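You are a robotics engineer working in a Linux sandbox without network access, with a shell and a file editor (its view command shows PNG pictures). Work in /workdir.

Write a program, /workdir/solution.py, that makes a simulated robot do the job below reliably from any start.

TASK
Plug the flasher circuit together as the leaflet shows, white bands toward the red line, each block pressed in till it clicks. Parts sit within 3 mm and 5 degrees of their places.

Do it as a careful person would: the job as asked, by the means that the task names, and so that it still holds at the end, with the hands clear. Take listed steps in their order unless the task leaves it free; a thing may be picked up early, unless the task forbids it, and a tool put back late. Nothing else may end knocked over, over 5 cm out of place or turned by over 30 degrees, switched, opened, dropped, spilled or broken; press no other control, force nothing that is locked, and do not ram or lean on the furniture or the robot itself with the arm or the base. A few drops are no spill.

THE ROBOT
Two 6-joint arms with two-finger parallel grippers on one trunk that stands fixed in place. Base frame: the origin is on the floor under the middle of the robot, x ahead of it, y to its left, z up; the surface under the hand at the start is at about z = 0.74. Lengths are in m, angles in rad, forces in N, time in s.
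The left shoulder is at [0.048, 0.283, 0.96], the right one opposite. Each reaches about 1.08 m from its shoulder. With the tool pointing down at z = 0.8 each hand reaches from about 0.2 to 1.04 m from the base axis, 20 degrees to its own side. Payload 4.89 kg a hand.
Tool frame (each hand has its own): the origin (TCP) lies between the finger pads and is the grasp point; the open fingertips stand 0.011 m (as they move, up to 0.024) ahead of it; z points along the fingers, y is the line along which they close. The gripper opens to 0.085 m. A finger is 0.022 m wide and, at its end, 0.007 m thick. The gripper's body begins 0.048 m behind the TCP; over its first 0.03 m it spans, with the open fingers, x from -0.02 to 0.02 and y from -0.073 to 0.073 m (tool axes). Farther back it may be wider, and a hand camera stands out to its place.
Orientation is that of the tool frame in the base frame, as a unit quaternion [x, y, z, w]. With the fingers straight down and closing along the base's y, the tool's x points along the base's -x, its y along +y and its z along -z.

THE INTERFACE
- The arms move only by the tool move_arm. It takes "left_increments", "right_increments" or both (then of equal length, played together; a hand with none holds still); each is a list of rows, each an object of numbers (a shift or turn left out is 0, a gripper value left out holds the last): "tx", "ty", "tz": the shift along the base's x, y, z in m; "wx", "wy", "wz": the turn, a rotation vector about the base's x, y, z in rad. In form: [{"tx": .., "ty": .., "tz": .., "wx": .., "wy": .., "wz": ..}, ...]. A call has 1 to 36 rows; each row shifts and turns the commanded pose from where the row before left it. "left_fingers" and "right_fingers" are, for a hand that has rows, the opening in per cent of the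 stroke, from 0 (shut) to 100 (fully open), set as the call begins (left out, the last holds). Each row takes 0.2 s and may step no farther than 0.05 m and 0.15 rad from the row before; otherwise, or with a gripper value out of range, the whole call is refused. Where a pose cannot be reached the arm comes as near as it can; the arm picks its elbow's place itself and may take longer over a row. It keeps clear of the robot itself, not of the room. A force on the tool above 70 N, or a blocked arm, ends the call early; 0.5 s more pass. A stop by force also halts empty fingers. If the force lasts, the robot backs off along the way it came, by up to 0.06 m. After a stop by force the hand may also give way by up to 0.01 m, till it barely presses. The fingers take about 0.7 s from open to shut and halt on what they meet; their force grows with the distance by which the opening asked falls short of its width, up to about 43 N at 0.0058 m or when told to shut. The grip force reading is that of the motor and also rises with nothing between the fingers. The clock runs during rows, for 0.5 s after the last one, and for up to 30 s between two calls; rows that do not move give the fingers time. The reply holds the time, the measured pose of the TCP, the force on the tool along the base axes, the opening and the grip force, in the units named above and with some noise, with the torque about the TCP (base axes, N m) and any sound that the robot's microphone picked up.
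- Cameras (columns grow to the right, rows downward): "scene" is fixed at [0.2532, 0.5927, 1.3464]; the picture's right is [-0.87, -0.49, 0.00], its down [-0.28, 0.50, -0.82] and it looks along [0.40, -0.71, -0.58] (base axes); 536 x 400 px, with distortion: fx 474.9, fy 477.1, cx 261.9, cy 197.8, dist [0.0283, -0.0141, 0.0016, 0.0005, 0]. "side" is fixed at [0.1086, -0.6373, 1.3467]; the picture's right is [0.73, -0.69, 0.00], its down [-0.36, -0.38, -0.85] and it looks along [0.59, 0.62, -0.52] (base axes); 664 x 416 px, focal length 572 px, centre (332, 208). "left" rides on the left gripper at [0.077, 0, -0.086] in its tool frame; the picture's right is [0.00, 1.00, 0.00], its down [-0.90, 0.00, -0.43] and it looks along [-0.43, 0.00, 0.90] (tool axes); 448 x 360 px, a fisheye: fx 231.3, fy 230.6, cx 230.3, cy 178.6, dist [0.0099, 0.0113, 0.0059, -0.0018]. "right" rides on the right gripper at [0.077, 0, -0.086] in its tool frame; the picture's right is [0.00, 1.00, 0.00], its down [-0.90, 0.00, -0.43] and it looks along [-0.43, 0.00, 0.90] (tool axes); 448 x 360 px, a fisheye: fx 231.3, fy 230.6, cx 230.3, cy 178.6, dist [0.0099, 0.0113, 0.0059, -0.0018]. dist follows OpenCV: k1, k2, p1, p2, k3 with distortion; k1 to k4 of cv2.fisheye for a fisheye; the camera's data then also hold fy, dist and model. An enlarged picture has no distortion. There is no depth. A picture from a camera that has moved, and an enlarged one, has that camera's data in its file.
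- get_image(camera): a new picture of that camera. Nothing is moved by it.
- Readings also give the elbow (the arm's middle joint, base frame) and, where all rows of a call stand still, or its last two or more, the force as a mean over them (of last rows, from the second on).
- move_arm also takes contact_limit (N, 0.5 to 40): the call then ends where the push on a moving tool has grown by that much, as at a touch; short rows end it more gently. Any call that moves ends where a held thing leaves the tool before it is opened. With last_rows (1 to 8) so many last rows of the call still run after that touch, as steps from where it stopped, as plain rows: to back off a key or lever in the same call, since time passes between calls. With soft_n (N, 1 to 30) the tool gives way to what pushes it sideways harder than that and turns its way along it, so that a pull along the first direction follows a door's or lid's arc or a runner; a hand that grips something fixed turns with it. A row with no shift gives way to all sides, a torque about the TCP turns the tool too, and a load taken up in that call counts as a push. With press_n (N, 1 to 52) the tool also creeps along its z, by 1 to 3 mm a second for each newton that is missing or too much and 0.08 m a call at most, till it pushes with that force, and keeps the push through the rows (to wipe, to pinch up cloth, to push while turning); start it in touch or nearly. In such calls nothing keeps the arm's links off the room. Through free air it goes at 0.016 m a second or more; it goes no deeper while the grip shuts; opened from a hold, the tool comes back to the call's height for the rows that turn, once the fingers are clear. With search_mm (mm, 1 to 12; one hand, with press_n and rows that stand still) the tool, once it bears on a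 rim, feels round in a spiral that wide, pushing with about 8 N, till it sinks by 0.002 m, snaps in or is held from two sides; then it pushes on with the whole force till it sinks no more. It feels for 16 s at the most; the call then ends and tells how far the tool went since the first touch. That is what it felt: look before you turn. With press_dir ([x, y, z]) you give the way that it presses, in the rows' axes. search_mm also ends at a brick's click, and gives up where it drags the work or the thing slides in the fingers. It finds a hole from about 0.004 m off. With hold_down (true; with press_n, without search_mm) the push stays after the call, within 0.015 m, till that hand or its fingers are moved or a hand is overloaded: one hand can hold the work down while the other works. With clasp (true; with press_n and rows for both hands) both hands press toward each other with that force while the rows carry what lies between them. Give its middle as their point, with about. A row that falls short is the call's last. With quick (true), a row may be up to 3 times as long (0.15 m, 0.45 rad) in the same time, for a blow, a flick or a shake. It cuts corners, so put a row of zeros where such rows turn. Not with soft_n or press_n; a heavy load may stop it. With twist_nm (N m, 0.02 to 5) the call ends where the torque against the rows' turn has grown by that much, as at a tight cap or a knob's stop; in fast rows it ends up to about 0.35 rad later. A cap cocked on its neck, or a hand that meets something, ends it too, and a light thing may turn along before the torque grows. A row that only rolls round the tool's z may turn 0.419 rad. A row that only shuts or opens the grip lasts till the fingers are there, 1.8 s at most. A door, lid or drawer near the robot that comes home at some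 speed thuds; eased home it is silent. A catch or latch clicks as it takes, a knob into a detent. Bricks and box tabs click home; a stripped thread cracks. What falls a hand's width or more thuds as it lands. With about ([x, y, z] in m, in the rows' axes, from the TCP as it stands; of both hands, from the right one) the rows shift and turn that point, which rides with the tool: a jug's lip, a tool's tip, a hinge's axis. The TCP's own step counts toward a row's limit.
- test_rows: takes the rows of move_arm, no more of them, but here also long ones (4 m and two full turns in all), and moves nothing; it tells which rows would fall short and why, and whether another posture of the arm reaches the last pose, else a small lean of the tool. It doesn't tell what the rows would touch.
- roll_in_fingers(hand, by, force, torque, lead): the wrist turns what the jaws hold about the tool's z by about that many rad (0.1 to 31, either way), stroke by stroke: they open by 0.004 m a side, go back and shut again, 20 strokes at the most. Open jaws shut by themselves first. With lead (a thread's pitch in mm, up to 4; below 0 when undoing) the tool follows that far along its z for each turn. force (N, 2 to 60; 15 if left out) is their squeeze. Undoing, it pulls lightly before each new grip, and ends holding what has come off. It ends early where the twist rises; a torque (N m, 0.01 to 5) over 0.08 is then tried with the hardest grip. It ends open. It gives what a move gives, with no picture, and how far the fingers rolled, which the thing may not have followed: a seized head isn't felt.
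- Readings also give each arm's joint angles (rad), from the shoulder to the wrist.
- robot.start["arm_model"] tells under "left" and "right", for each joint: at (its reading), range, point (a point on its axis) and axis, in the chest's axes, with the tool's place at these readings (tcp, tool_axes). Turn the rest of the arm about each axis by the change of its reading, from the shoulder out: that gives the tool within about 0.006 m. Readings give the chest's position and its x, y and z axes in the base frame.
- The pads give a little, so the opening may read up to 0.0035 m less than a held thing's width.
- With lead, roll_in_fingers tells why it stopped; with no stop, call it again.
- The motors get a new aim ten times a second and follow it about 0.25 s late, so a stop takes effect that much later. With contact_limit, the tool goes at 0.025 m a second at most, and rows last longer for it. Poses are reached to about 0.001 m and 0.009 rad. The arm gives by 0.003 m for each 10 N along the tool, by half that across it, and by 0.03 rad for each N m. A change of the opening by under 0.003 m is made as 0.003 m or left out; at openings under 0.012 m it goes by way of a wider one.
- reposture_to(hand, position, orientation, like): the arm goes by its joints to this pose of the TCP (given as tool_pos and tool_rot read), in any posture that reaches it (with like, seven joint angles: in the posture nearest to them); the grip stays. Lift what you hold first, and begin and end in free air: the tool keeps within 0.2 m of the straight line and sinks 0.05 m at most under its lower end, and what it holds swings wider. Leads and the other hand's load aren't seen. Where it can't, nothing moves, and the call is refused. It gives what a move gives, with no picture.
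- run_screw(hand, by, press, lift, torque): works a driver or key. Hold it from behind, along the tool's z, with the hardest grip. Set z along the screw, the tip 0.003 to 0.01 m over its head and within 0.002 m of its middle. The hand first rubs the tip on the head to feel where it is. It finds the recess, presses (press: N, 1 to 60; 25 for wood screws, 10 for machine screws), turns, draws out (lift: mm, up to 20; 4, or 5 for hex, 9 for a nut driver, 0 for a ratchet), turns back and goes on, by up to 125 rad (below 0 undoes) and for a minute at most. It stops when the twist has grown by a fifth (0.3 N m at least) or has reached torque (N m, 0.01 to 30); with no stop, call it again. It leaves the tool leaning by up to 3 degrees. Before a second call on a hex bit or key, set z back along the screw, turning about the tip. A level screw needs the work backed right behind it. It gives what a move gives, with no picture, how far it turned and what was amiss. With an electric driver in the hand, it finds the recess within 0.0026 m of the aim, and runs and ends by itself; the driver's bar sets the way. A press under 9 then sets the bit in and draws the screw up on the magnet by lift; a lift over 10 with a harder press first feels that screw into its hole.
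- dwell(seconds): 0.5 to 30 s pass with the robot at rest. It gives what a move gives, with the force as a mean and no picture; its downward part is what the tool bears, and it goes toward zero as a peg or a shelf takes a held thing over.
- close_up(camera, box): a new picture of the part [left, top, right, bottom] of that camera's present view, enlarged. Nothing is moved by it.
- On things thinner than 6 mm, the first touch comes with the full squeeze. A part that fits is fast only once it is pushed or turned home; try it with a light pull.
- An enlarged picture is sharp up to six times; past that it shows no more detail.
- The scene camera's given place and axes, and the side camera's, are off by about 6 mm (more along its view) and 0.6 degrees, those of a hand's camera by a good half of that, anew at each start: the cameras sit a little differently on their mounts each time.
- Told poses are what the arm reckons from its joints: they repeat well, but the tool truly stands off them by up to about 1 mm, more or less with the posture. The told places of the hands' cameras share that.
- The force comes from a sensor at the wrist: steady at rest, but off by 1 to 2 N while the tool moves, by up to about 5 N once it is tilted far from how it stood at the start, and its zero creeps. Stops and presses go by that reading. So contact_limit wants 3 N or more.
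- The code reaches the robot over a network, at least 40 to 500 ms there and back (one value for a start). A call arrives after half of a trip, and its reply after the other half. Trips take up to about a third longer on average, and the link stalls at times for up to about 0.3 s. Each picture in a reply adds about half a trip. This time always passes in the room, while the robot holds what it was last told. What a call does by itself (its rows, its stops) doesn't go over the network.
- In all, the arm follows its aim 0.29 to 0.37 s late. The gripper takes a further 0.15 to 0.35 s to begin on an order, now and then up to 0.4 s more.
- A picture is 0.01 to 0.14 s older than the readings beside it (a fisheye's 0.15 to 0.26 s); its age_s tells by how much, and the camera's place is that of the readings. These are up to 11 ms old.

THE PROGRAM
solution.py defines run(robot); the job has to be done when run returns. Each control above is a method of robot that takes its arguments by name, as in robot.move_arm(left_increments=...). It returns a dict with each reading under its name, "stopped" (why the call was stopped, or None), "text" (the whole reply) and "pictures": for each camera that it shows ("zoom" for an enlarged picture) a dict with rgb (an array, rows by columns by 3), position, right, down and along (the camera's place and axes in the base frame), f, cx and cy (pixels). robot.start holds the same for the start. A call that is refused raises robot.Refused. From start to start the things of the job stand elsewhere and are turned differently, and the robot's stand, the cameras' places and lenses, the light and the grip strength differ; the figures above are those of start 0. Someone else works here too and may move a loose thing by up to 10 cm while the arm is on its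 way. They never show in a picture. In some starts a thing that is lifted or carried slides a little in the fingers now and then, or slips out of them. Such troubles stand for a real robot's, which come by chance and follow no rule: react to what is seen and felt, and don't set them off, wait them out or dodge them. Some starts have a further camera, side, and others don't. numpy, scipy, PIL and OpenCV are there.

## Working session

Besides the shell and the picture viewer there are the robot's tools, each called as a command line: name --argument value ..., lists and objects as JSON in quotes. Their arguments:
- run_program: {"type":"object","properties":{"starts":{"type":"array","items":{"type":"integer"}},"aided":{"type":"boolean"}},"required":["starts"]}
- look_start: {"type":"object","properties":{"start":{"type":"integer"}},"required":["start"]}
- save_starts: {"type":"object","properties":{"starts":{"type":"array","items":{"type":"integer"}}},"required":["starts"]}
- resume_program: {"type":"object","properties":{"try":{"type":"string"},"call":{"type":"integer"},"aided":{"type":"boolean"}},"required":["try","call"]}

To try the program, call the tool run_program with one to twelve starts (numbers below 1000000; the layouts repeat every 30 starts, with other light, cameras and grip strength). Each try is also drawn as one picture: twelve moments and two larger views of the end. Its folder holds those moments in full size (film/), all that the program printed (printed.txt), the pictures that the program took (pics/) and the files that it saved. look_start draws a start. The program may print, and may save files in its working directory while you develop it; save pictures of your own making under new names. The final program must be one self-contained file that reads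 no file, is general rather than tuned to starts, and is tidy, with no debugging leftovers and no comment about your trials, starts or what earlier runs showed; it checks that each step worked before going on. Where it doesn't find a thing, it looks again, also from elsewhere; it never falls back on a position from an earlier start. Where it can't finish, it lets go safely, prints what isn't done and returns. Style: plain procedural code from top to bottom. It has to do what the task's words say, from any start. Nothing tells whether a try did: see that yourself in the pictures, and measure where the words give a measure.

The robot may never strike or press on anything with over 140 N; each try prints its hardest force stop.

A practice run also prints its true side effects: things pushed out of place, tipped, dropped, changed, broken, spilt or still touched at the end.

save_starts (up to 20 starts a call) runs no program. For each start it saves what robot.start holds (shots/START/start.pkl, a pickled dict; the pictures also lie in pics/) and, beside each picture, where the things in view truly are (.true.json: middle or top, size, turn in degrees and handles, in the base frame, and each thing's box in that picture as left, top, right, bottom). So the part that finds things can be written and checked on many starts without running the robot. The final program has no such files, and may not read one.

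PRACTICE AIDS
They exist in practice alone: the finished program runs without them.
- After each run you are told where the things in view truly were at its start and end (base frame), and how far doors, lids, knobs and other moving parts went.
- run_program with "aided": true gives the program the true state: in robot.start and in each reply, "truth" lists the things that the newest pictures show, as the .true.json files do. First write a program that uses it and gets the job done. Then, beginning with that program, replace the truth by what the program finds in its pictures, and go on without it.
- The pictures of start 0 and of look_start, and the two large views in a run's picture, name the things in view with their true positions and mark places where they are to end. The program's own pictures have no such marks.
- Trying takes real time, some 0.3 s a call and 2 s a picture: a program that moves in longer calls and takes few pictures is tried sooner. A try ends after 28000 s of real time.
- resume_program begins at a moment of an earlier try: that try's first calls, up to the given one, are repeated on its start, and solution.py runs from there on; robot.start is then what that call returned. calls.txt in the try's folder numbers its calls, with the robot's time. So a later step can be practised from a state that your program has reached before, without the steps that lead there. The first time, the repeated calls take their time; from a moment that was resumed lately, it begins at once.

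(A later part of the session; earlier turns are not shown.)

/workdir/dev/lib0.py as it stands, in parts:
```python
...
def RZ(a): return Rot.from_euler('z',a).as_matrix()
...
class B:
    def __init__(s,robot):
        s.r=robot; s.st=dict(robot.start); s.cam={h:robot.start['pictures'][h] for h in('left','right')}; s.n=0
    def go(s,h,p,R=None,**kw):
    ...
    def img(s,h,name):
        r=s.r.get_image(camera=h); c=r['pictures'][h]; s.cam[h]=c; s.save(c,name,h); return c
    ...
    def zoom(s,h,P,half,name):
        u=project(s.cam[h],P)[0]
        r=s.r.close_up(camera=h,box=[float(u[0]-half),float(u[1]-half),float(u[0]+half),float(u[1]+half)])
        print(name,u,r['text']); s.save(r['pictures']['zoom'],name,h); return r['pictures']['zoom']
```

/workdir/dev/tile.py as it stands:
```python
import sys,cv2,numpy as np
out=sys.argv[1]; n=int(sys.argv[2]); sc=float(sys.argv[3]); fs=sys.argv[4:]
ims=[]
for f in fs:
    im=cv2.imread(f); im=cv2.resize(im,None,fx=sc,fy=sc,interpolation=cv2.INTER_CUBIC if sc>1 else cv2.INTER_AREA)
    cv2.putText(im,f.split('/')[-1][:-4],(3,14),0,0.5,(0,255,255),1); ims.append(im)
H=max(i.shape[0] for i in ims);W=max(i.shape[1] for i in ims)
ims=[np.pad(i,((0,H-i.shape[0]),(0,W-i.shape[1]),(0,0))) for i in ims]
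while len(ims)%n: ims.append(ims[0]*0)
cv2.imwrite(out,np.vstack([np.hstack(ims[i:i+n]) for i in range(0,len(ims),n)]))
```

View /workdir/v/a.png

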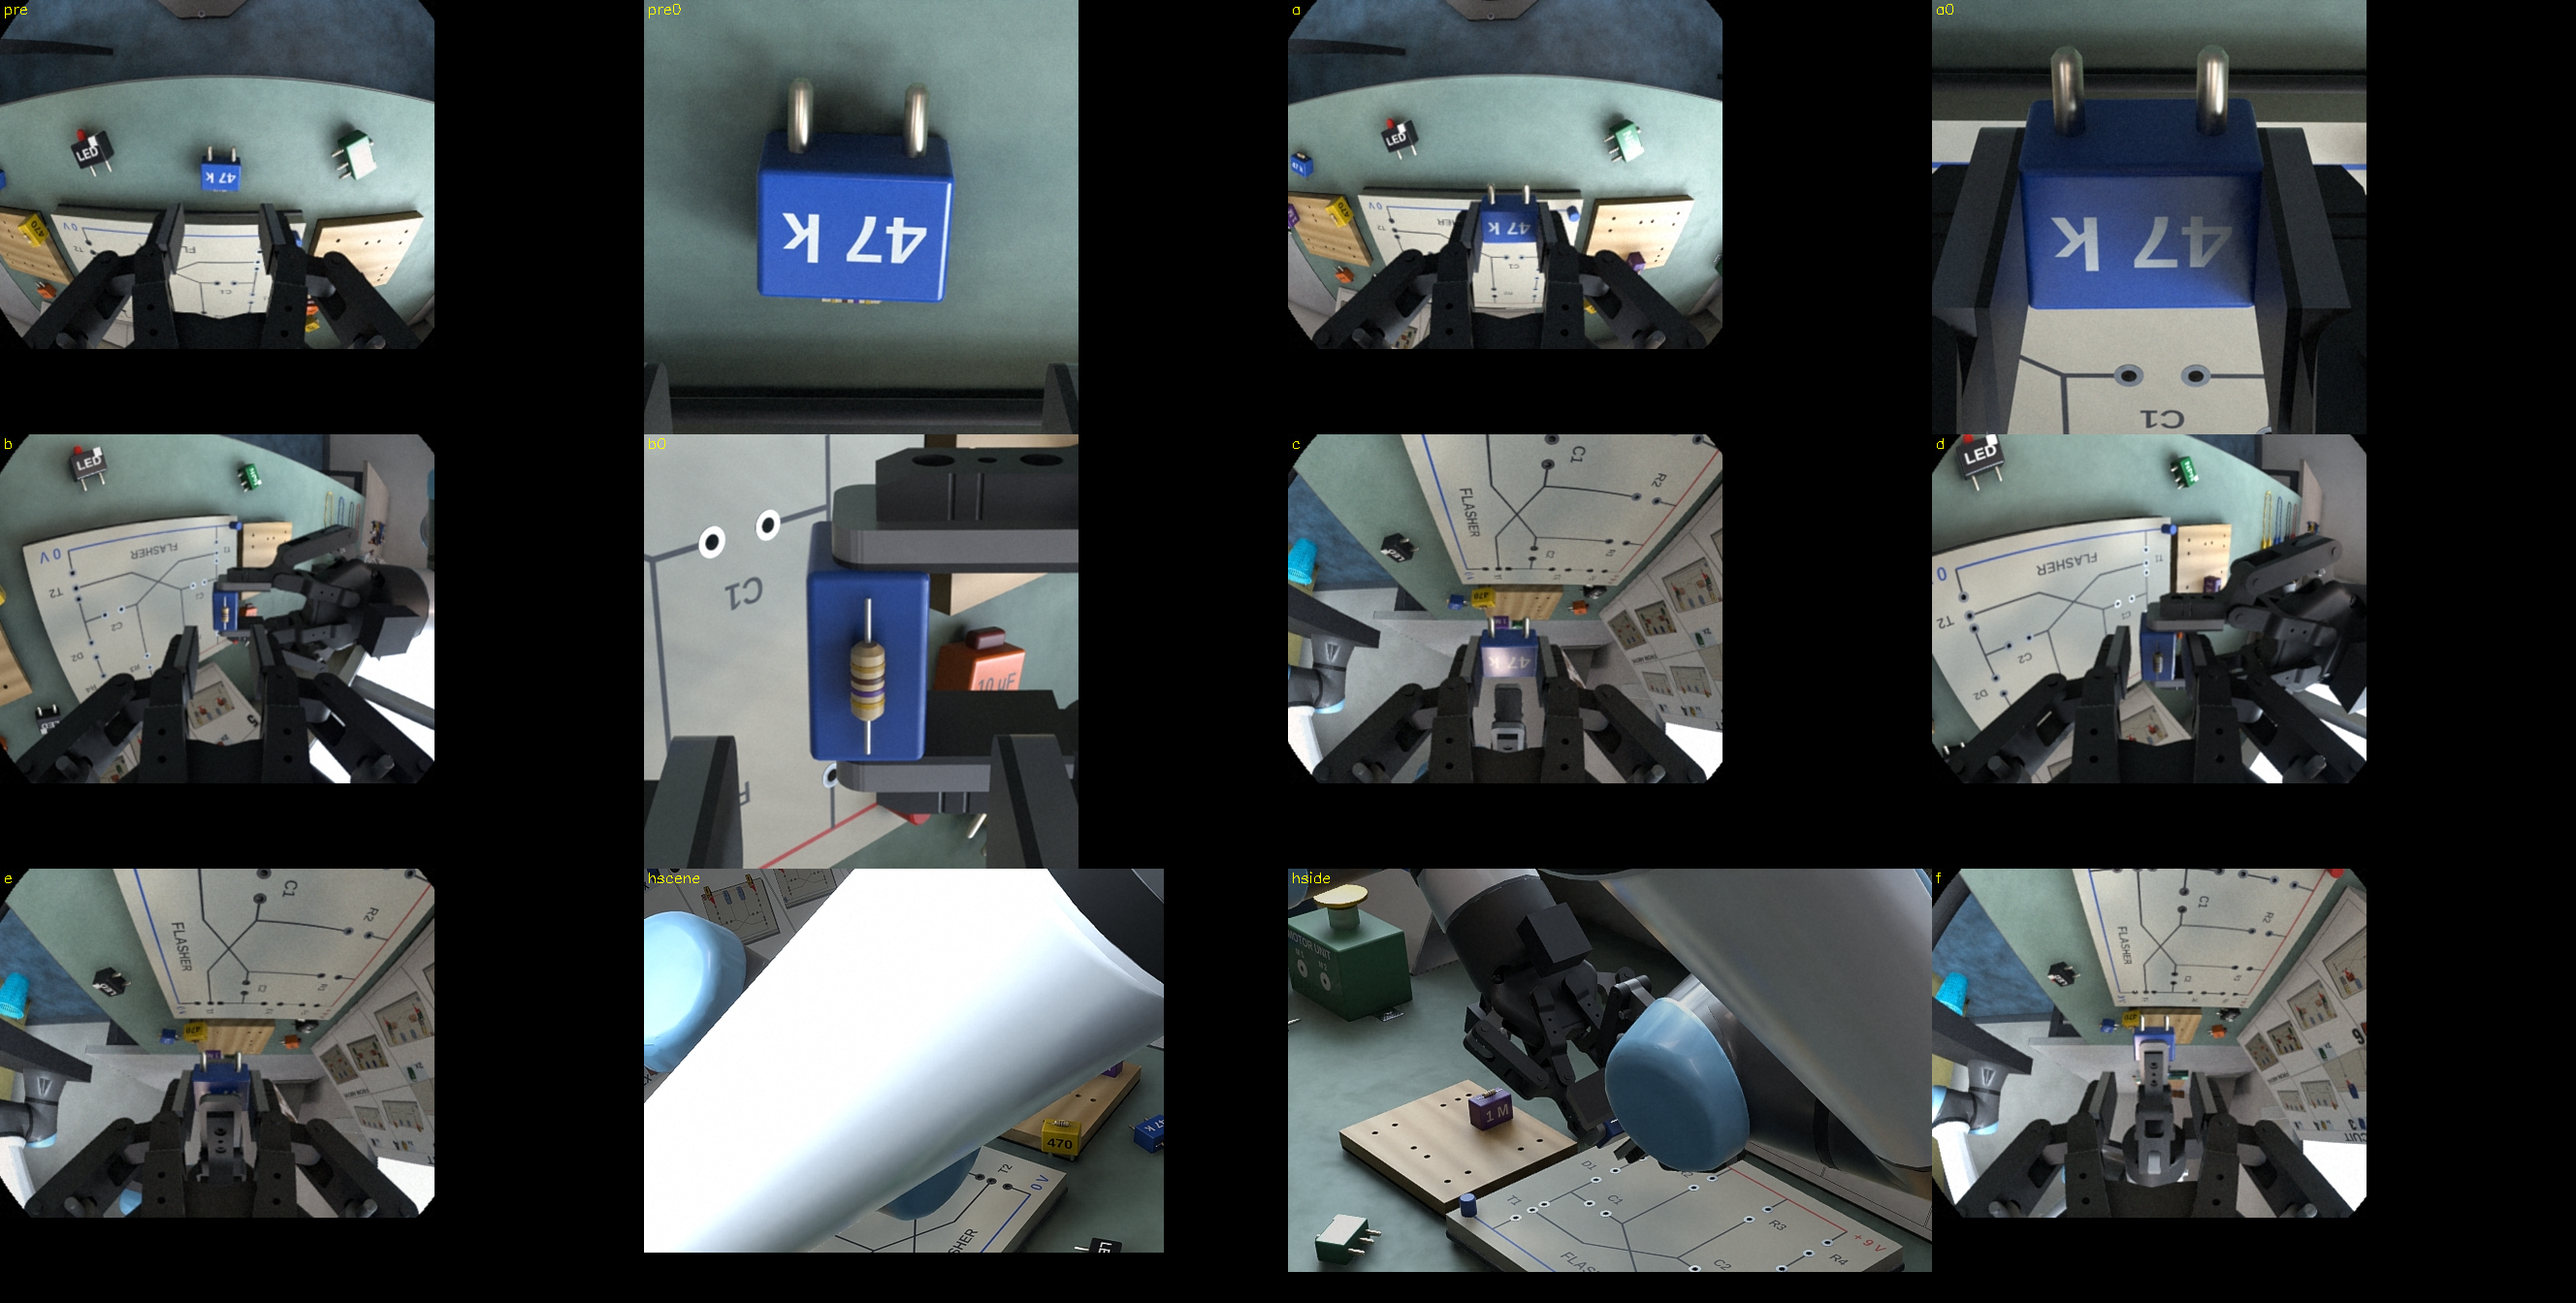

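View /workdir/v/b.png

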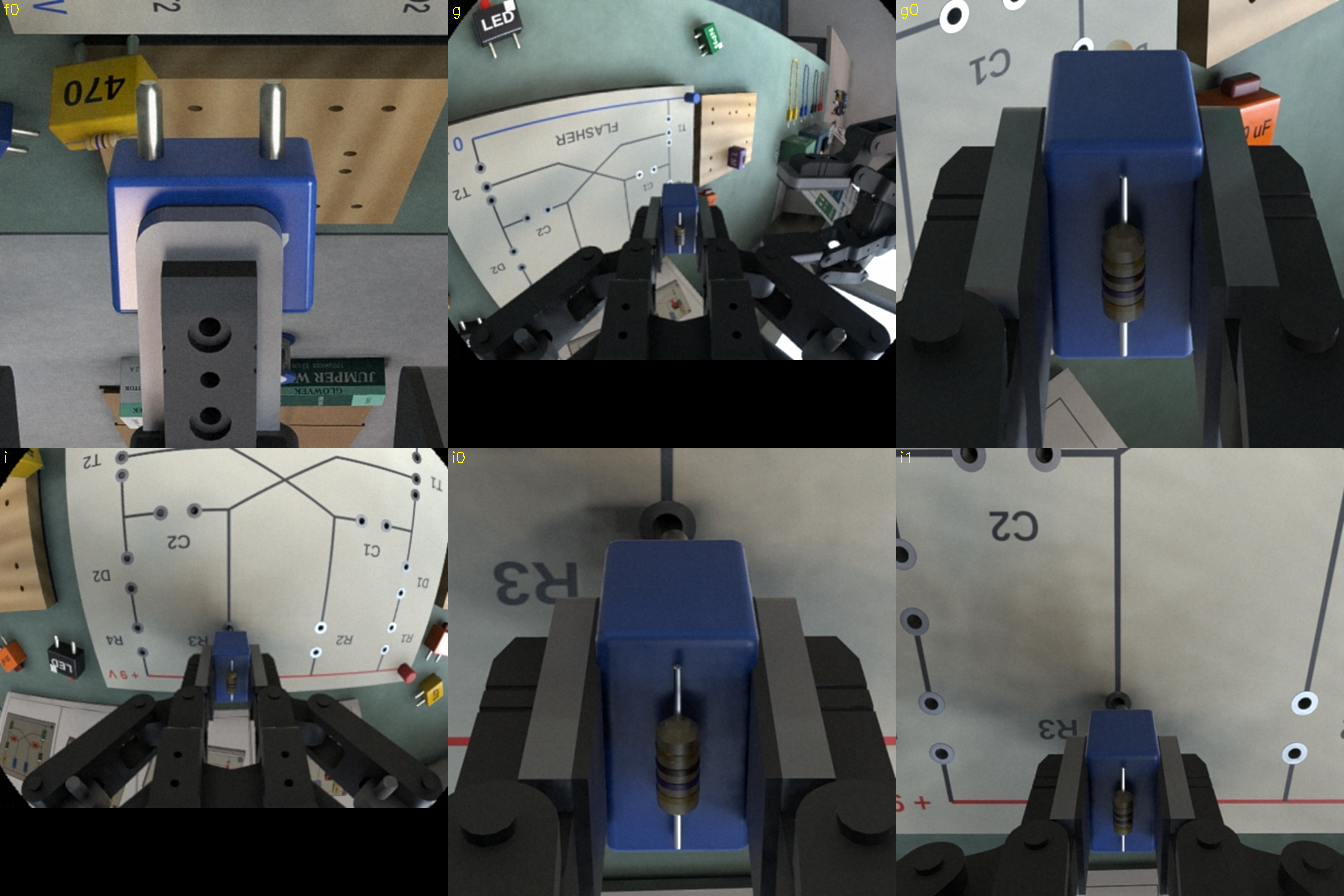

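```bash
cd /workdir; cat dev/lib0.py | sed "s/s.cam={h:robot.start\['pictures'\]\[h\] for h in('left','right')}/s.cam={}/" > dev/l; mv dev/l dev/lib0.py; cat dev/lib0.py > solution.py; cat >> solution.py <<'E'
def run(robot):
    b=B(robot); s=np.sqrt(.5)
    def mv(rows,h='right',**kw):
        r=robot.move_arm(**{h+'_increments':rows},**kw); b.st.update(r)
        extra=[l for l in r['text'].split('\n') if not l.startswith(('left','right','chest','time'))]
        print(r['time'],r[h+'_tool_pos'],r.get(h+'_mean force'),r[h+'_wrist_force'],r[h+'_wrist_torque'],r[h+'_gripper_width'],r['stopped'],extra,[k for k in r if not k.startswith(('left','right','chest'))])
        return r
    mv([{'tx':0.}]*3)
    mv([{'tz':-0.004},{'tx':0.},{'tx':0.},{'tx':0.}])
    for i in range(20):
        r=mv([{'tz':-0.001},{'tx':0.},{'tx':0.},{'tx':0.}])
        if r['right_wrist_force'][2]>32: break
    mv([{'tx':0.}],right_fingers=35)
    mv([{'tz':0.03}])
    b.img('right','i'); b.zoom('right',[0.734,-0.009,0.78],50,'i0')
    print([t for t in robot.get_image(camera='right')['truth'] if 'blue' in t['name'] or 'panel' in t['name']])
    b.go('right',[0.6,-0.12,0.9],D)
    zA=np.array([0,-1,-0.15]);zA/=np.linalg.norm(zA);xA=np.cross([1,0,0],zA)*np.sign(np.cross([1,0,0],zA)[2]); RA=np.c_[xA,np.cross(zA,xA),zA]
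    zA=np.array([0,-np.cos(.44),np.sin(-.44)]);xA=np.array([0,np.sin(.44),-np.cos(.44)]); RA=np.c_[xA,np.cross(zA,xA),zA]
    b.go('left',[0.6,0.15,1.03],RA); mv([{'tx':0.}],h='left',left_fingers=100)
    mv([{'tx':0.}],right_fingers=50)
    b.img('left','g'); b.zoom('left',[0.6,-0.12,0.98],90,'g0')
    b.go('right',[0.6,-0.12,0.9],RZ(np.pi/2)@D)
    b.img('left','h'); b.zoom('left',[0.6,-0.12,0.98],90,'h0'); b.zoom('left',[0.6,-0.12,0.91],45,'h1')
E
```

```text
(no output)
```

resume_program --try "runs/006_start0" --call 35 --aided true

```text
start 0: the program ran to its end; ended at 102 s after 37 calls; force stops 0; side effects: none; picture: runs/007_start0/film.png
truly, at the start (base frame, m): plug-in panel middle [0.674, 0.021, 0.759], turned -90.0 degrees; blue resistor block middle [0.523, 0.074, 0.749], turned 178.0 degrees; capacitor block middle [0.75, 0.201, 0.749], turned -102.0 degrees; lamp block middle [0.505, -0.04, 0.749], turned 4.0 degrees; transistor block middle [0.509, 0.193, 0.749], turned -139.0 degrees; yellow resistor block middle [0.816, 0.221, 0.749], turned -53.0 degrees; yellow resistor block middle [0.592, -0.148, 0.765], turned -73.0 degrees; transistor block middle [0.656, -0.362, 0.749], turned 108.0 degrees; lamp block middle [0.763, -0.158, 0.749], turned 16.0 degrees; capacitor block middle [0.763, -0.247, 0.749], turned 113.0 degrees; blue resistor block middle [0.536, -0.22, 0.749], turned -23.0 degrees; purple resistor block middle [0.612, -0.282, 0.765], turned -90.0 degrees; purple resistor block middle [0.682, 0.25, 0.765], turned -90.0 degrees; block holder middle [0.647, -0.23, 0.748], turned -90.0 degrees; block holder middle [0.647, 0.25, 0.748], turned -90.0 degrees; solder spool middle [0.657, -0.615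, 0.755], turned -90.0 degrees
truly, at the end (base frame, m): plug-in panel middle [0.674, 0.021, 0.759], turned -90.0 degrees; blue resistor block middle [0.734, -0.01, 0.773], turned 90.0 degrees; capacitor block middle [0.75, 0.201, 0.749], turned -102.0 degrees; lamp block middle [0.505, -0.04, 0.749], turned 4.0 degrees; transistor block middle [0.509, 0.193, 0.749], turned -139.0 degrees; yellow resistor block middle [0.816, 0.221, 0.749], turned -53.0 degrees; yellow resistor block middle [0.592, -0.148, 0.765], turned -73.0 degrees; transistor block middle [0.656, -0.362, 0.749], turned 108.0 degrees; lamp block middle [0.763, -0.158, 0.749], turned 16.0 degrees; capacitor block middle [0.763, -0.247, 0.749], turned 113.0 degrees; blue resistor block middle [0.536, -0.22, 0.749], turned -23.0 degrees; block holder middle [0.647, -0.23, 0.748], turned -90.0 degrees; purple resistor block middle [0.612, -0.282, 0.765], turned -90.0 degrees; purple resistor block middle [0.682, 0.25, 0.765], turned -90.0 degrees; block holder middle [0.647, 0.25, 0.748], turned -90.0 degrees; leaflet middle [0.916, -0.09, 0.873], turned -88.0 degrees
'text', 'time', 'truth', 'pictures']
75.0 [0.734, -0.0097, 0.7945] [-3.85, -1.85, 12.55] [-3.8, -2.0, 12.5] [0.02, -0.05, -0.03] 0.0179 None [] ['stopped', 'text', 'time', 'truth', 'pictures']
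76.6 [0.734, -0.0097, 0.7945] [-4.43, -2.18, 14.53] [-4.3, -2.1, 14.3] [-0.01, -0.01, -0.03] 0.0179 None [] ['stopped', 'text', 'time', 'truth', 'pictures']
78.3 [0.734, -0.0097, 0.7944] [-4.93, -2.44, 16.48] [-4.9, -2.3, 16.4] [-0.03, -0.01, -0.03] 0.0179 None [] ['stopped', 'text', 'time', 'truth', 'pictures']
80.0 [0.7337, -0.0097, 0.7937] [-6.06, -3.41, 17.92] [-6.1, -3.6, 17.9] [0.0, -0.02, -0.02] 0.0179 None ['heard: snap'] ['stopped', 'text', 'time', 'heard', 'truth', 'pictures']
81.7 [0.7337, -0.0097, 0.7937] [-7.6, -6.58, 19.87] [-7.9, -7.0, 20.2] [0.03, -0.01, 0.01] 0.0179 None [] ['stopped', 'text', 'time', 'truth', 'pictures']
83.6 [0.7343, -0.0096, 0.7932] [-1.26, -1.0, 1.07] [-0.9, -0.9, 0.4] [0.12, -0.13, 0.0] 0.0296 None [] ['stopped', 'text', 'time', 'truth', 'pictures']
84.7 [0.7336, -0.0089, 0.8143] None [0.0, -0.6, 0.1] [0.09, 0.0, -0.01] 0.0296 None [] ['stopped', 'text', 'time', 'truth', 'pictures']
i0 [230.13145253 205.70970663] 4.25 times; it has an f, cx and cy of its own
[{'name': 'plug-in panel', 'centre': [0.674, 0.021, 0.759], 'size': [0.264, 0.214, 0.038], 'yaw': -90.0, 'tilt': 0, 'foot_top_z': [0.74, 0.778]}, {'name': 'blue resistor block', 'centre': [0.734, -0.01, 0.773], 'size': [0.018, 0.032, 0.041], 'yaw': 90.0, 'tilt': 0, 'foot_top_z': [0.752, 0.793]}, {'name': 'blue resistor block', 'centre': [0.536, -0.22, 0.749], 'size': [0.018, 0.032, 0.041], 'yaw': -23.0, 'tilt': 90, 'foot_top_z': [0.74, 0.758]}]
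right [ 0.6  -0.12  0.9 ] [0.6005, -0.1196, 0.9001] [-0.001, 1.0, 0.0, -0.001] [-0.3, -1.1, 0.4] 0.0296 None
left [0.6  0.15 1.03] [0.6, 0.15, 1.0309] [0.594, 0.6, -0.38, 0.378] [-0.2, 2.0, -0.3] 0.0448 None
94.1 [0.5999, 0.15, 1.0308] [-0.19, 2.17, -0.39] [-0.2, 2.3, -0.5] [-0.2, 0.0, 0.05] 0.0847 None [] ['stopped', 'text', 'time', 'truth', 'pictures']
95.5 [0.6005, -0.1197, 0.9] [0.09, -0.69, 0.37] [0.2, -0.6, 0.5] [0.11, 0.03, -0.01] 0.0429 None [] ['stopped', 'text', 'time', 'truth', 'pictures']
g0 [230.48070246 167.63523753] 2.21 times; it has an f, cx and cy of its own
right [ 0.6  -0.12  0.9 ] [0.6006, -0.1196, 0.9001] [-0.704, 0.71, 0.0, -0.002] [0.1, 0.3, -0.5] 0.0429 None
h0 [230.48070281 167.6121706 ] 2.21 times; it has an f, cx and cy of its own
h1 [230.76658966 126.07136408] 4.59 times; it has an f, cx and cy of its own
```

```bash
cd /workdir; P=runs/007_start0; head -20 $P/printed.txt | cut -c1-140; python3 dev/tile.py v/a.png 4 1 $P/{i0,g0,h0,h1}.png
```

```text
46.5 [0.734, -0.0088, 0.8084] [-0.32, 0.33, -0.38] [-0.3, 0.4, -0.6] [-0.05, -0.04, -0.01] 0.0179 None [] ['stopped', 'text', 'time', 'truth
48.2 [0.7341, -0.0085, 0.8043] [0.38, -0.15, 0.37] [0.4, -0.5, 0.3] [0.06, 0.06, 0.01] 0.0179 None [] ['stopped', 'text', 'time', 'truth', '
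49.9 [0.7342, -0.0088, 0.8038] [0.39, -0.82, 1.8] [0.5, -1.1, 2.1] [-0.07, 0.01, -0.01] 0.0179 None [] ['stopped', 'text', 'time', 'truth', 
51.5 [0.7341, -0.009, 0.8034] [0.38, -1.12, 2.52] [0.1, -0.9, 2.6] [-0.1, -0.01, -0.01] 0.0179 None [] ['stopped', 'text', 'time', 'truth', 
53.2 [0.734, -0.0092, 0.8032] [-0.52, -1.31, 4.67] [-0.7, -1.1, 4.8] [-0.1, 0.06, -0.01] 0.0179 None [] ['stopped', 'text', 'time', 'truth',
54.9 [0.734, -0.0094, 0.8007] [-0.14, -0.66, -0.03] [-0.3, -0.6, -0.1] [0.02, -0.03, 0.0] 0.0179 None [] ['stopped', 'text', 'time', 'truth'
56.5 [0.734, -0.0096, 0.7994] [0.02, -0.56, 0.33] [0.1, -0.5, 0.4] [0.05, 0.0, -0.01] 0.0179 None [] ['stopped', 'text', 'time', 'truth', 'p
58.2 [0.7339, -0.0095, 0.7986] [0.07, -0.67, 0.37] [0.2, -0.9, 0.0] [0.11, 0.03, -0.01] 0.0179 None [] ['stopped', 'text', 'time', 'truth', 
59.9 [0.7337, -0.0094, 0.7975] [0.23, -0.43, -0.01] [0.4, -0.5, -0.2] [0.06, 0.06, -0.01] 0.0179 None [] ['stopped', 'text', 'time', 'truth'
61.5 [0.7339, -0.0095, 0.7964] [0.24, -0.14, 0.17] [0.1, -0.2, 0.3] [0.04, 0.02, -0.01] 0.0179 None [] ['stopped', 'text', 'time', 'truth', 
63.2 [0.7337, -0.0095, 0.7957] [-0.42, -0.42, 0.08] [-0.4, -0.2, 0.0] [0.03, -0.06, -0.01] 0.0179 None [] ['stopped', 'text', 'time', 'truth
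64.9 [0.7339, -0.0097, 0.7947] [-0.98, -0.31, 0.41] [-1.1, -0.2, 0.3] [0.01, -0.15, 0.0] 0.0179 None [] ['stopped', 'text', 'time', 'truth',
66.6 [0.7339, -0.0097, 0.7947] [-1.14, -0.49, 2.45] [-1.3, -0.4, 2.4] [0.03, -0.17, -0.01] 0.0179 None [] ['stopped', 'text', 'time', 'truth
68.3 [0.7339, -0.0097, 0.7947] [-1.56, -0.73, 4.58] [-1.3, -0.8, 4.7] [0.05, -0.1, -0.01] 0.0179 None [] ['stopped', 'text', 'time', 'truth'
69.9 [0.734, -0.0097, 0.7946] [-2.16, -1.08, 6.58] [-2.3, -1.4, 6.6] [0.08, -0.12, -0.01] 0.0179 None [] ['stopped', 'text', 'time', 'truth'
71.6 [0.734, -0.0097, 0.7946] [-2.74, -1.37, 8.54] [-2.8, -1.2, 8.8] [-0.01, -0.1, -0.02] 0.0179 None [] ['stopped', 'text', 'time', 'truth'
73.3 [0.734, -0.0097, 0.7945] [-3.29, -1.61, 10.45] [-3.3, -1.7, 10.5] [0.02, -0.06, -0.03] 0.0179 None [] ['stopped', 'text', 'time', 'trut
75.0 [0.734, -0.0097, 0.7945] [-3.85, -1.85, 12.55] [-3.8, -2.0, 12.5] [0.02, -0.05, -0.03] 0.0179 None [] ['stopped', 'text', 'time', 'trut
76.6 [0.734, -0.0097, 0.7945] [-4.43, -2.18, 14.53] [-4.3, -2.1, 14.3] [-0.01, -0.01, -0.03] 0.0179 None [] ['stopped', 'text', 'time', 'tru
78.3 [0.734, -0.0097, 0.7944] [-4.93, -2.44, 16.48] [-4.9, -2.3, 16.4] [-0.03, -0.01, -0.03] 0.0179 None [] ['stopped', 'text', 'time', 'tru
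```

View /workdir/v/a.png

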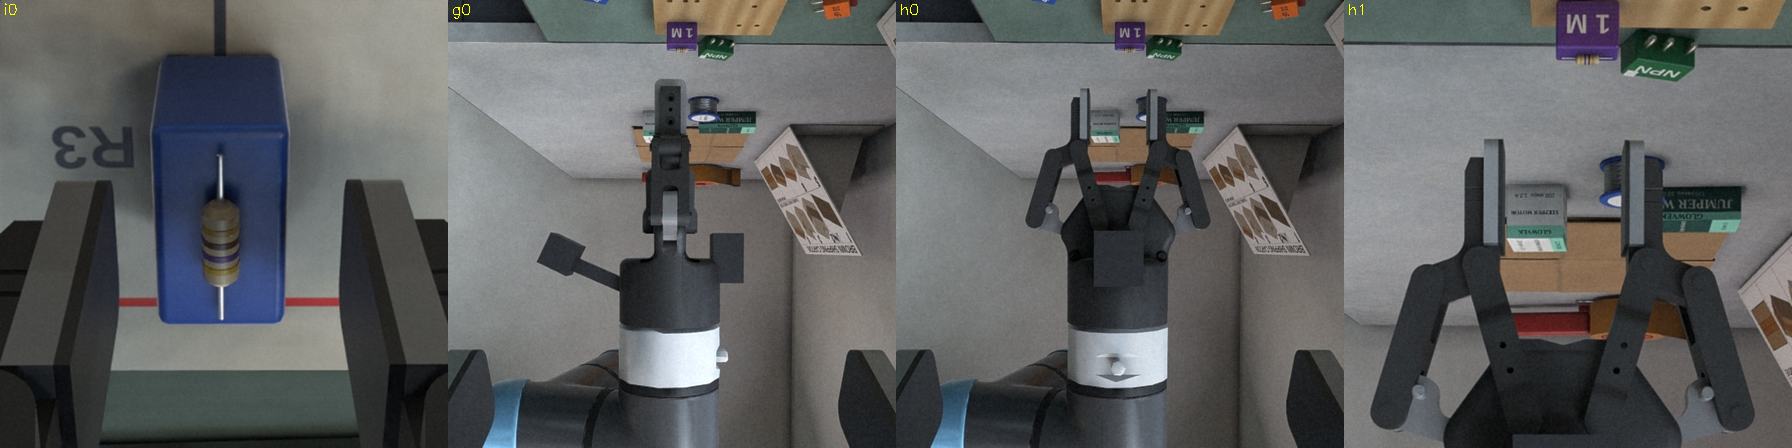

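```bash
cd /workdir; mkdir -p src; cat > src/10_base.py <<'E'
"""Plugs the flasher circuit together with two hands.

A block that lies on its side is picked up by its ends and passed to the other
hand, which takes it from the top and presses it into its socket. Everything is
located with the hand cameras, which are first calibrated on the panel's print.
A pose is a 4 x 4 matrix in the base frame; lengths are in metres.
"""
import itertools

import cv2
import numpy as np
from scipy.optimize import least_squares
from scipy.spatial.transform import Rotation

MM = 0.001
HANDS = ("left", "right")
OTHER = {"left": "right", "right": "left"}
SIDE = {"left": 1.0, "right": -1.0}
UP = np.array([0.0, 0.0, 1.0])
DOWN = np.diag([-1.0, 1.0, -1.0])
STROKE = 0.085
NOMINAL_TABLE = 0.74

# Panel frame: origin in the middle of its top, y toward the red line.
PANEL_SIZE = np.array([264, 214, 24]) * MM
POSTS = np.array([[-118, 90], [-118, -92]]) * MM
TRACES = np.array(
    [[-108, 90, 90, 90], [-108, -92, 90, -92]]
    + [[s * x0, y0, s * x1, y1] for s in (-1, 1) for x0, y0, x1, y1 in (
        (90, 88, 90, 75), (30, 88, 30, 75), (90, 45, 90, 29), (30, 45, 30, -18),
        (90, -1, 90, -40), (90, -76, 90, -90), (88, -20, 72, -20), (43, -20, 32, -20),
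        (27, -22, 4, -35.6), (-4, -40.4, -27, -54.2), (32, -56, 85, -56))]) * MM
# The leaflet's steps in their order: kind of block, and name, x, y and turn of its sockets.
LEAFLET = (
    ("blue", (("R2", -30, 60, 90), ("R3", 30, 60, 90))),
    ("yellow", (("R1", -90, 60, 90), ("R4", 90, 60, 90))),
    ("lamp", (("D1", -90, 14, 90), ("D2", 90, 14, 90))),
    ("capacitor", (("C1", -57.5, -20, 0), ("C2", 57.5, -20, 0))),
    ("transistor", (("T1", -90, -58, 90), ("T2", 90, -58, 90))),
)

# Block frame: origin in the middle of the body, x toward the white band, pins along -z.
HALF_WIDTH, HALF_HEIGHT, PIN_LENGTH, PIN_RADIUS, BEVEL = np.array([9, 12, 12, 2, 1.2]) * MM
KINDS = ("blue", "yellow", "lamp", "capacitor", "transistor", "purple")
BANDED = ("lamp", "transistor")
HALF_LENGTH = {kind: (19 if kind == "transistor" else 16) * MM for kind in KINDS}
PINS = {kind: np.array([13, 2, -13] if kind == "transistor" else [9.5, -9.5]) * MM for kind in KINDS}


# ---------------------------------------------------------------- geometry

def turn(vector):
    return Rotation.from_rotvec(vector).as_matrix()


def rotvec(matrix):
    return Rotation.from_matrix(matrix[:3, :3]).as_rotvec()


def pose_of(position=(0, 0, 0), axes=np.eye(3)):
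    pose = np.eye(4)
    pose[:3, :3], pose[:3, 3] = axes, position
    return pose


def flat_pose(x, y, z, yaw):
    return pose_of((x, y, z), turn(UP * yaw))


def twist_pose(twist):
    return pose_of(twist[:3], turn(twist[3:]))


def shifted(pose, offset):
    return pose_of(pose[:3, 3] + offset, pose[:3, :3])


def yaw_of(pose):
    return np.arctan2(pose[1, 0], pose[0, 0])


def wrap(angle):
    return (angle + np.pi) % (2 * np.pi) - np.pi


def unit(vectors):
    return vectors / (np.linalg.norm(vectors, axis=-1, keepdims=True) + 1e-12)


def to_base(pose, points):
    return points @ pose[:3, :3].T + pose[:3, 3]


def to_local(pose, points):
    return (points - pose[:3, 3]) @ pose[:3, :3]


def apart(a, b):
    return np.linalg.norm(a[:3, 3] - b[:3, 3])


def grid(*axes):
    return np.stack(np.meshgrid(*axes, indexing="ij"), -1).reshape(-1, len(axes)).astype(float)


def spread(low, high, step):
    return np.linspace(low, high, int(np.ceil((high - low) / step - 1e-6)) + 1)


def tool_pose(position, yaw=0.0, tilt=(0, 0, 0)):
    """The fingers point down, turned by yaw and then leaned by the rotation vector tilt."""
    return pose_of(position, turn(tilt) @ turn(UP * yaw) @ DOWN)


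def yaw_and_tilt(pose):
    axis = np.cross(-UP, pose[:3, 2])
    tilt = unit(axis) * np.arctan2(np.linalg.norm(axis), -pose[2, 2])
    return yaw_of(turn(-tilt) @ pose[:3, :3] @ DOWN), tilt


# ---------------------------------------------------------------- arms

def arm_chain(model, joints):
    """The tool's pose in the chest's axes and its Jacobian at the given joint angles."""
    frame, axes, points = np.eye(4), [], []
    for axis, point, angle in zip(np.array(model["axis"]), np.array(model["point"]), joints - model["at"]):
        axes.append(frame[:3, :3] @ axis)
        points.append(to_base(frame, point))
        rotation = cv2.Rodrigues(axis * angle)[0]
        frame = frame @ pose_of(point - rotation @ point, rotation)
    tool = frame @ pose_of(model["tcp"], np.array(model["tool_axes"]).T)
    return tool, np.hstack([np.cross(axes, tool[:3, 3] - points), axes]).T


def solve_joints(job, hand, pose):
    """Joint angles for the pose in the arm's starting posture, or None if it is out of easy reach."""
    model = job["arm_model"][hand]
    goal = np.linalg.inv(job["chest"]) @ pose
    joints = np.array(model["at"])
    joints[6] += yaw_and_tilt(arm_chain(model, joints)[0])[0] * -job["roll_sign"][hand]
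    joints[6] += yaw_and_tilt(goal)[0] * job["roll_sign"][hand]
    for _ in range(30):
        tool, jacobian = arm_chain(model, joints)
        error = np.r_[goal[:3, 3] - tool[:3, 3], rotvec(goal[:3, :3] @ tool[:3, :3].T)]
        if np.abs(error).max() < 5e-4:
            joints[6] = wrap(joints[6])
            limits = np.array(model["range"])
            free = np.delete(np.minimum(joints - limits[:, 0], limits[:, 1] - joints), 2)
            return joints if free.min() > 0.06 and free[2] > 0.3 else None
        step = jacobian.T @ np.linalg.solve(jacobian @ jacobian.T + 1e-4 * np.eye(6), error)
        joints = joints + step * min(1.0, 0.4 / np.abs(step).max())
    return None


def tool(job, hand):
    reading = job["reading"]
    return pose_of(reading[hand + "_tool_pos"], Rotation.from_quat(reading[hand + "_tool_rot"]).as_matrix())


def width(job, hand):
    return job["reading"][hand + "_gripper_width"]


def force(job, hand):
    return np.array(job["reading"].get(hand + "_mean force") or job["reading"][hand + "_wrist_force"])


def way_to(job, hand, goal, count=None):
    """Poses from the hand's present one to the goal, with the wrist rolling the way it is free to."""
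    start = tool(job, hand)
    (yaw0, tilt0), (yaw1, tilt1) = yaw_and_tilt(start), yaw_and_tilt(goal)
    swing = wrap(yaw1 - yaw0)
    joints = solve_joints(job, hand, goal)
    if joints is not None:
        roll = (joints[6] - job["reading"][hand + "_joint angles"][6]) * job["roll_sign"][hand]
        swing += 2 * np.pi * np.round((roll - swing) / (2 * np.pi))
    if count is None:
        angle = np.hypot(swing, np.linalg.norm(tilt1 - tilt0))
        count = int(np.ceil(max(apart(start, goal) / 0.035, angle / 0.12, 1)))
    return [tool_pose(start[:3, 3] + s * (goal[:3, 3] - start[:3, 3]), yaw0 + s * swing, tilt0 + s * (tilt1 - tilt0))
            for s in np.linspace(0, 1, count + 1)]


def rows_along(poses):
    steps = [np.r_[b[:3, 3] - a[:3, 3], rotvec(b[:3, :3] @ a[:3, :3].T)] for a, b in zip(poses, poses[1:])]
    return [dict(zip(("tx", "ty", "tz", "wx", "wy", "wz"), map(float, step))) for step in steps]


def still(count):
    return [{"tx": 0.0} for _ in range(count)]


def play(job, rows, **options):
    """Plays each hand's rows together; returns why the robot stopped, or None."""
    for first in range(0, max(map(len, rows.values())), 36):
        parts = {hand + "_increments": part[first:first + 36] for hand, part in rows.items()}
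        job["reading"] = job["robot"].move_arm(**parts, **options)
        if job["reading"]["stopped"]:
            break
    return job["reading"]["stopped"]


def move(job, goals, **options):
    """Moves the hands named in goals straight to their poses; returns why they stopped, or None."""
    count = max(len(way_to(job, hand, goal)) for hand, goal in goals.items()) - 1
    rows = {hand: rows_along(way_to(job, hand, goal, count)) + still(2) for hand, goal in goals.items()}
    return play(job, rows, **options)


def set_fingers(job, hand, opening):
    play(job, {hand: still(1)}, **{hand + "_fingers": float(np.clip(100 * opening / STROKE, 0, 100))})


def park_pose(job, hand):
    return tool_pose((0.5, 0.48 * SIDE[hand], job["table"] + 0.26))


# ---------------------------------------------------------------- cameras

def project(view, points):
    local = to_local(view["pose"], points)
    x, y, z = local[..., 0], local[..., 1], local[..., 2]
    if view["fisheye"]:
        radius = np.hypot(x, y) + 1e-12
        angle = np.arctan2(radius, z)
        scale = angle * np.polyval(np.r_[view["dist"][::-1], 1.0], angle ** 2) / radius
    else:
        scale = 1 / np.maximum(z, 1e-3)
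    return np.stack([view["cx"] + view["f"] * scale * x, view["cy"] + view["fy"] * scale * y], -1)


def in_picture(view, pixels, margin=2):
    rows, columns = view["rgb"].shape[:2]
    return np.all((pixels >= margin) & (pixels <= np.array([columns, rows]) - 1 - margin), -1)


def sample(image, pixels):
    """Bilinear lookup at pixels, an array of rows by columns by 2."""
    return cv2.remap(image, pixels.astype(np.float32), None, cv2.INTER_LINEAR, borderMode=cv2.BORDER_REPLICATE)


def make_view(job, hand, picture):
    told = pose_of(picture["position"], np.array([picture["right"], picture["down"], picture["along"]]).T)
    told[:3, :3] = Rotation.from_matrix(told[:3, :3]).as_matrix()
    shift = 0.0 if picture.get("model") == "fisheye" else 0.5
    return {"hand": hand, "rgb": np.asarray(picture["rgb"], np.float32), "told": told,
            "pose": told @ job["mount_error"][hand], "tool": tool(job, hand), "opening": width(job, hand),
            "fisheye": picture.get("model") == "fisheye", "dist": picture.get("dist"),
            "f": picture["f"], "fy": picture.get("fy", picture["f"]),
            "cx": picture["cx"] - shift, "cy": picture["cy"] - shift}


def wide_view(job, hand):
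    return make_view(job, hand, job["robot"].get_image(camera=hand)["pictures"][hand])


def close_view(job, hand, point, radius):
    """An enlarged picture of what lies within radius of the point, or None if that is out of view."""
    lens = dict(job["lens"][hand], pose=tool(job, hand) @ job["mount"][hand] @ job["mount_error"][hand])
    middle = project(lens, point)
    if not in_picture(lens, middle, 12):
        return None
    half = max(radius * lens["f"] / np.linalg.norm(point - lens["pose"][:3, 3]), 30)
    size = lens["rgb"].shape[1::-1]
    box = np.r_[np.maximum(middle - half, 0), np.minimum(middle + half, size)]
    reply = job["robot"].close_up(camera=hand, box=[int(round(edge)) for edge in box])
    return make_view(job, hand, reply["pictures"]["zoom"])


def plan_view(view, image, origin, shape, step):
    """The image laid out on the plane z = 0 of the pose origin, rows along its x and columns along its y."""
    points = grid(np.arange(shape[0]) * step, np.arange(shape[1]) * step, [0])
    pixels = project(view, to_base(origin, points)).reshape(*shape, 2)
    return sample(image, pixels), in_picture(view, pixels)


def best_peaks(response, offsets):
    """For each row of response, the offset of its peak (near ones preferred) and the peak's height."""
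    inner = response[:, 1:-1]
    is_peak = (inner >= response[:, :-2]) & (inner > response[:, 2:])
    rating = np.where(is_peak, inner, 0) * np.exp(-0.7 * (offsets[1:-1] / offsets[-1]) ** 2)
    rows, index = np.arange(len(response)), rating.argmax(1) + 1
    before, peak, after = (response[rows, index + k] for k in (-1, 0, 1))
    fraction = np.clip(0.5 * (before - after) / np.minimum(before - 2 * peak + after, -1e-9), -0.5, 0.5)
    return offsets[index] + fraction * (offsets[1] - offsets[0]), np.where(rating.max(1) > 0, peak, 0)


def match_lines(view, pose, points, tangents, targets):
    """Pairs model points with the picture's lines on which the targets lie (all in the model's frame)."""
    pixels = project(view, to_base(pose, targets))
    along = unit(project(view, to_base(pose, targets + tangents * 1e-4)) - pixels)
    scale = np.linalg.norm(to_base(pose, targets) - view["pose"][:3, 3], axis=1) / view["f"]
    return {"view": view, "points": points, "pixels": pixels,
            "normals": along[:, ::-1] * [1, -1] * scale[:, None]}


def line_errors(match, pose, view=None):
    pixels = project(view or match["view"], to_base(pose, match["points"]))
    return np.sum((pixels - match["pixels"]) * match["normals"], 1)


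def fit_pose(matches, pose, prior, sigma, tolerance):
    """Robust fit of a pose to matched lines, drawn toward the prior by sigma (in the prior's axes)."""
    local = np.linalg.inv(prior) @ pose
    twist = np.r_[local[:3, 3], rotvec(local)]
    trust = np.concatenate([match["weights"] for match in matches])

    def errors(twist):
        return np.concatenate([line_errors(match, prior @ twist_pose(twist)) for match in matches])

    error = errors(twist)
    jacobian = np.array([(errors(twist + 1e-5 * axis) - error) / 1e-5 for axis in np.eye(6)]).T
    step, stiffness = np.zeros(6), 1 / np.square(sigma)
    for _ in range(6):
        weights = trust / (1 + ((error + jacobian @ step) / tolerance) ** 2) ** 2 / (3 * tolerance) ** 2
        normal = jacobian.T @ (weights[:, None] * jacobian) + np.diag(stiffness)
        step = -np.linalg.solve(normal, jacobian.T @ (weights * error) + stiffness * twist)
    return prior @ twist_pose(twist + step)


# ---------------------------------------------------------------- panel

def socket_seat(socket):
    """The pose, in the panel's frame, of a block that is home in the socket."""
    _, x, y, angle = socket
    return flat_pose(x * MM, y * MM, HALF_HEIGHT, np.radians(angle))


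def panel_probes():
    """Points on the printed traces and in the holes, with their tangents and half widths."""
    points, tangents, halves = [], [], []
    for x0, y0, x1, y1 in TRACES:
        a, b = np.array([x0, y0, 0]), np.array([x1, y1, 0])
        for s in spread(0, np.linalg.norm(b - a), 4 * MM):
            points.append(a + s * unit(b - a)), tangents.append(unit(b - a)), halves.append(0.8 * MM)
    for kind, sockets in LEAFLET:
        for socket, pin, tangent in itertools.product(sockets, PINS[kind], np.eye(3)[:2]):
            points.append(to_base(socket_seat(socket), np.array([pin, 0, -HALF_HEIGHT])))
            tangents.append(tangent), halves.append(2.1 * MM)
    return np.array(points), np.array(tangents), np.array(halves)


def match_panel(view, pose, reach):
    """Finds the panel's dark traces and holes within reach of where the pose puts them."""
    points, tangents, halves = panel_probes()
    across = np.cross(UP, tangents)
    offsets = np.linspace(-reach, reach, 31)
    blur = max(0.3 * MM * view["f"] / apart(view["pose"], pose), 0.6)
    shade = cv2.GaussianBlur(np.log(view["rgb"][..., 1] + 12), (0, 0), blur)

    def shade_at(multiple, extra=0.0):
        distance = offsets + (halves * multiple + extra)[:, None]
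        return sample(shade, project(view, to_base(pose, points[:, None] + distance[..., None] * across[:, None])))

    gap = max(0.6 * MM, apart(view["pose"], pose) / view["f"])
    left, right = shade_at(-1, -gap) - shade_at(-0.6), shade_at(1, gap) - shade_at(0.6)
    found, height = best_peaks((left + right) / 2 - 0.25 * np.abs(left - right), offsets)
    visible = in_picture(view, project(view, to_base(pose, points)), 6)
    match = match_lines(view, pose, points, tangents, points + found[:, None] * across)
    match["weights"] = visible * np.clip((height - 0.04) / 0.1, 0, 1)
    return match


def refine_panel(view, pose, reach=6 * MM):
    """Fits the panel to one picture; returns its pose, how many probes agree with it, and their match."""
    prior = flat_pose(*pose[:3, 3], yaw_of(pose))
    for reach in (reach, reach, 3 * MM, 2 * MM, 1.2 * MM):
        match = match_panel(view, pose, reach)
        pose = fit_pose([match], pose, prior, [0.02, 0.02, 0.006, 0.005, 0.005, 0.1], reach / 4)
    match["weights"] = match["weights"] * (np.abs(line_errors(match, pose)) < 0.35 * MM)
    return pose, match["weights"].sum(), match


def search_panel(view, height):
    """Looks for the panel's print anywhere on the table; returns its pose or None."""
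    step, half = 2 * MM, 75
    origin = flat_pose(0.25, -0.5, height, 0)
    shade, valid = plan_view(view, np.log(view["rgb"][..., 1] + 12), origin, (800, 1000), step / 2)
    ridges = np.minimum(cv2.morphologyEx(shade, cv2.MORPH_BLACKHAT, np.ones((7, 7))), 0.3) * valid
    ridges = cv2.resize(ridges, None, fx=0.5, fy=0.5, interpolation=cv2.INTER_AREA)
    ridges = cv2.GaussianBlur(ridges, (0, 0), 1.0) - cv2.GaussianBlur(ridges, (0, 0), 4.0)
    guesses = []
    for yaw in np.radians(np.arange(0, 360, 3)):
        pattern = np.zeros((2 * half + 1, 2 * half + 1), np.float32)
        for trace in TRACES:
            ends = trace.reshape(2, 2) @ turn(UP * yaw)[:2, :2].T / step + half
            cv2.line(pattern, *(tuple(map(int, end[::-1] * 16)) for end in ends), 1.0, 1, cv2.LINE_8, 4)
        _, score, _, (column, row) = cv2.minMaxLoc(cv2.matchTemplate(ridges, pattern, cv2.TM_CCORR))
        guesses.append((score / pattern.sum(), yaw, (row + half) * step, (column + half) * step))
    fits = [refine_panel(view, origin @ flat_pose(x, y, 0, yaw + flip))
            for _, yaw, x, y in sorted(guesses)[-4:] for flip in (0, np.pi)]
    pose, agreeing, _ = max(fits, key=lambda fit: fit[1])
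    return pose if agreeing > 110 else None
E
cat > dev/common.py <<'E'
import sys,glob,pickle,json,time,os
src=''.join(open(f).read()+'\n\n' for f in sorted(glob.glob('/workdir/src/[0-9]*.py')))
exec(compile(src,'all_src','exec'))
np.set_printoptions(precision=4,suppress=True,linewidth=170)
def truth(s):
    T={}
    for f in glob.glob(f'/workdir/shots/{s%30}/pics/*.true.json'):
        for t in json.load(open(f))['things']: T[(t['name'],tuple(t['centre']))]=t
    return list(T.values())
E
cat > dev/t2.py <<'E'
exec(open('dev/common.py').read())
for s in range(30):
    d=pickle.load(open(f'shots/{s}/start.pkl','rb'))
    job={'reading':d,'mount_error':{h:np.eye(4) for h in HANDS}}
    t=[t for t in truth(s) if 'panel' in t['name']][0]
    o=''
    for h in HANDS:
        v=make_view(job,h,d['pictures'][h]); t0=time.time()
        p=search_panel(v,0.764)
        o+=' None' if p is None else f" {(p[:3,3]-t['centre'])*1e3} {np.degrees(wrap(yaw_of(p)-np.radians(t['yaw']))):.1f} n={refine_panel(v,p)[1]:.0f}"
    print(s,o,round(time.time()-t0,2))
print(len(panel_probes()[0]))
E
python3 dev/t2.py
```

```text
0  [-0.2743 -2.128   1.6689] -0.2 n=179 None 0.62
1  [-5.4569 -2.4298 -0.2637] -0.4 n=131 [-0.7158  1.7414  3.6082] -0.0 n=140 0.63
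2  [ 3.5443 -1.3228  3.2133] 0.4 n=150 [-1.5057 -0.9599  6.829 ] 0.5 n=121 0.65
3  [ 0.0874 -4.4159  9.9394] -0.3 n=142 [ 6.4087 -0.3323  2.5896] -0.3 n=134 0.62
4  [ 2.2493 -4.8707  8.4922] -0.2 n=204 None 0.6
5  None [-3.5707 -6.4856  2.41  ] 0.2 n=132 0.63
6  [-3.4442 -0.4653 -0.3856] -0.5 n=178 None 0.67
7  None None 0.66
8  [-1.5519 -1.1366  1.4539] -0.0 n=190 None 0.61
9  [-2.3565 -0.9807  5.9196] 0.4 n=154 [2.4707 1.3423 5.745 ] 0.3 n=121 0.68
10  [-2.504  -0.2691  9.9927] 0.0 n=222 [-0.3667  1.0576  5.7638] -0.3 n=199 0.69
11  [-0.0938  2.1495  6.0017] 0.3 n=187 [-8.5612  2.0603 14.8042] 0.5 n=132 0.67
12  [  0.1178 -10.2387   5.2135] 0.0 n=132 None 0.77
13  [-2.0391 -3.9022 11.1584] 0.1 n=151 None 0.6
14  None None 0.61
15  [-2.5386  0.2843 13.0118] 0.1 n=203 None 0.6
16  None [-3.3523 -2.5527  6.4379] -0.6 n=196 0.65
17  [-0.4454  4.3683  1.8157] 0.2 n=144 None 0.75
18  [0.2169 2.5597 8.0353] 0.6 n=207 None 0.65
19  [ 3.0184 -5.3201  4.3105] -0.1 n=182 [-0.2545 -0.9817 -0.4624] -0.3 n=194 0.66
20  None [-5.672   1.6498  8.2658] 0.2 n=240 0.68
21  None None 0.6
22  None None 0.66
23  [-0.5343 -2.8839  2.1012] 0.4 n=138 None 0.6
24  [ 2.9807 -4.5885 -5.8528] 0.2 n=196 [ 0.3856 -1.0082  4.6049] -0.2 n=158 0.71
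25  [-1.8595  0.0972  2.6953] 0.2 n=120 None 0.61
26  None [ 0.6253 -3.1094  0.1769] -0.9 n=169 0.68
27  [ 0.0625 -5.8284 -6.2691] 0.1 n=216 [-4.096  -1.4919 11.9639] 0.5 n=136 0.64
28  [ 0.1229 -3.6043  4.8203] 0.6 n=154 [4.6971 0.2405 2.9925] 0.3 n=145 0.76
29  [-2.0306 -3.8692  0.4129] -0.7 n=185 [-1.4477 -1.9601  5.9989] -0.5 n=171 0.68
322
```

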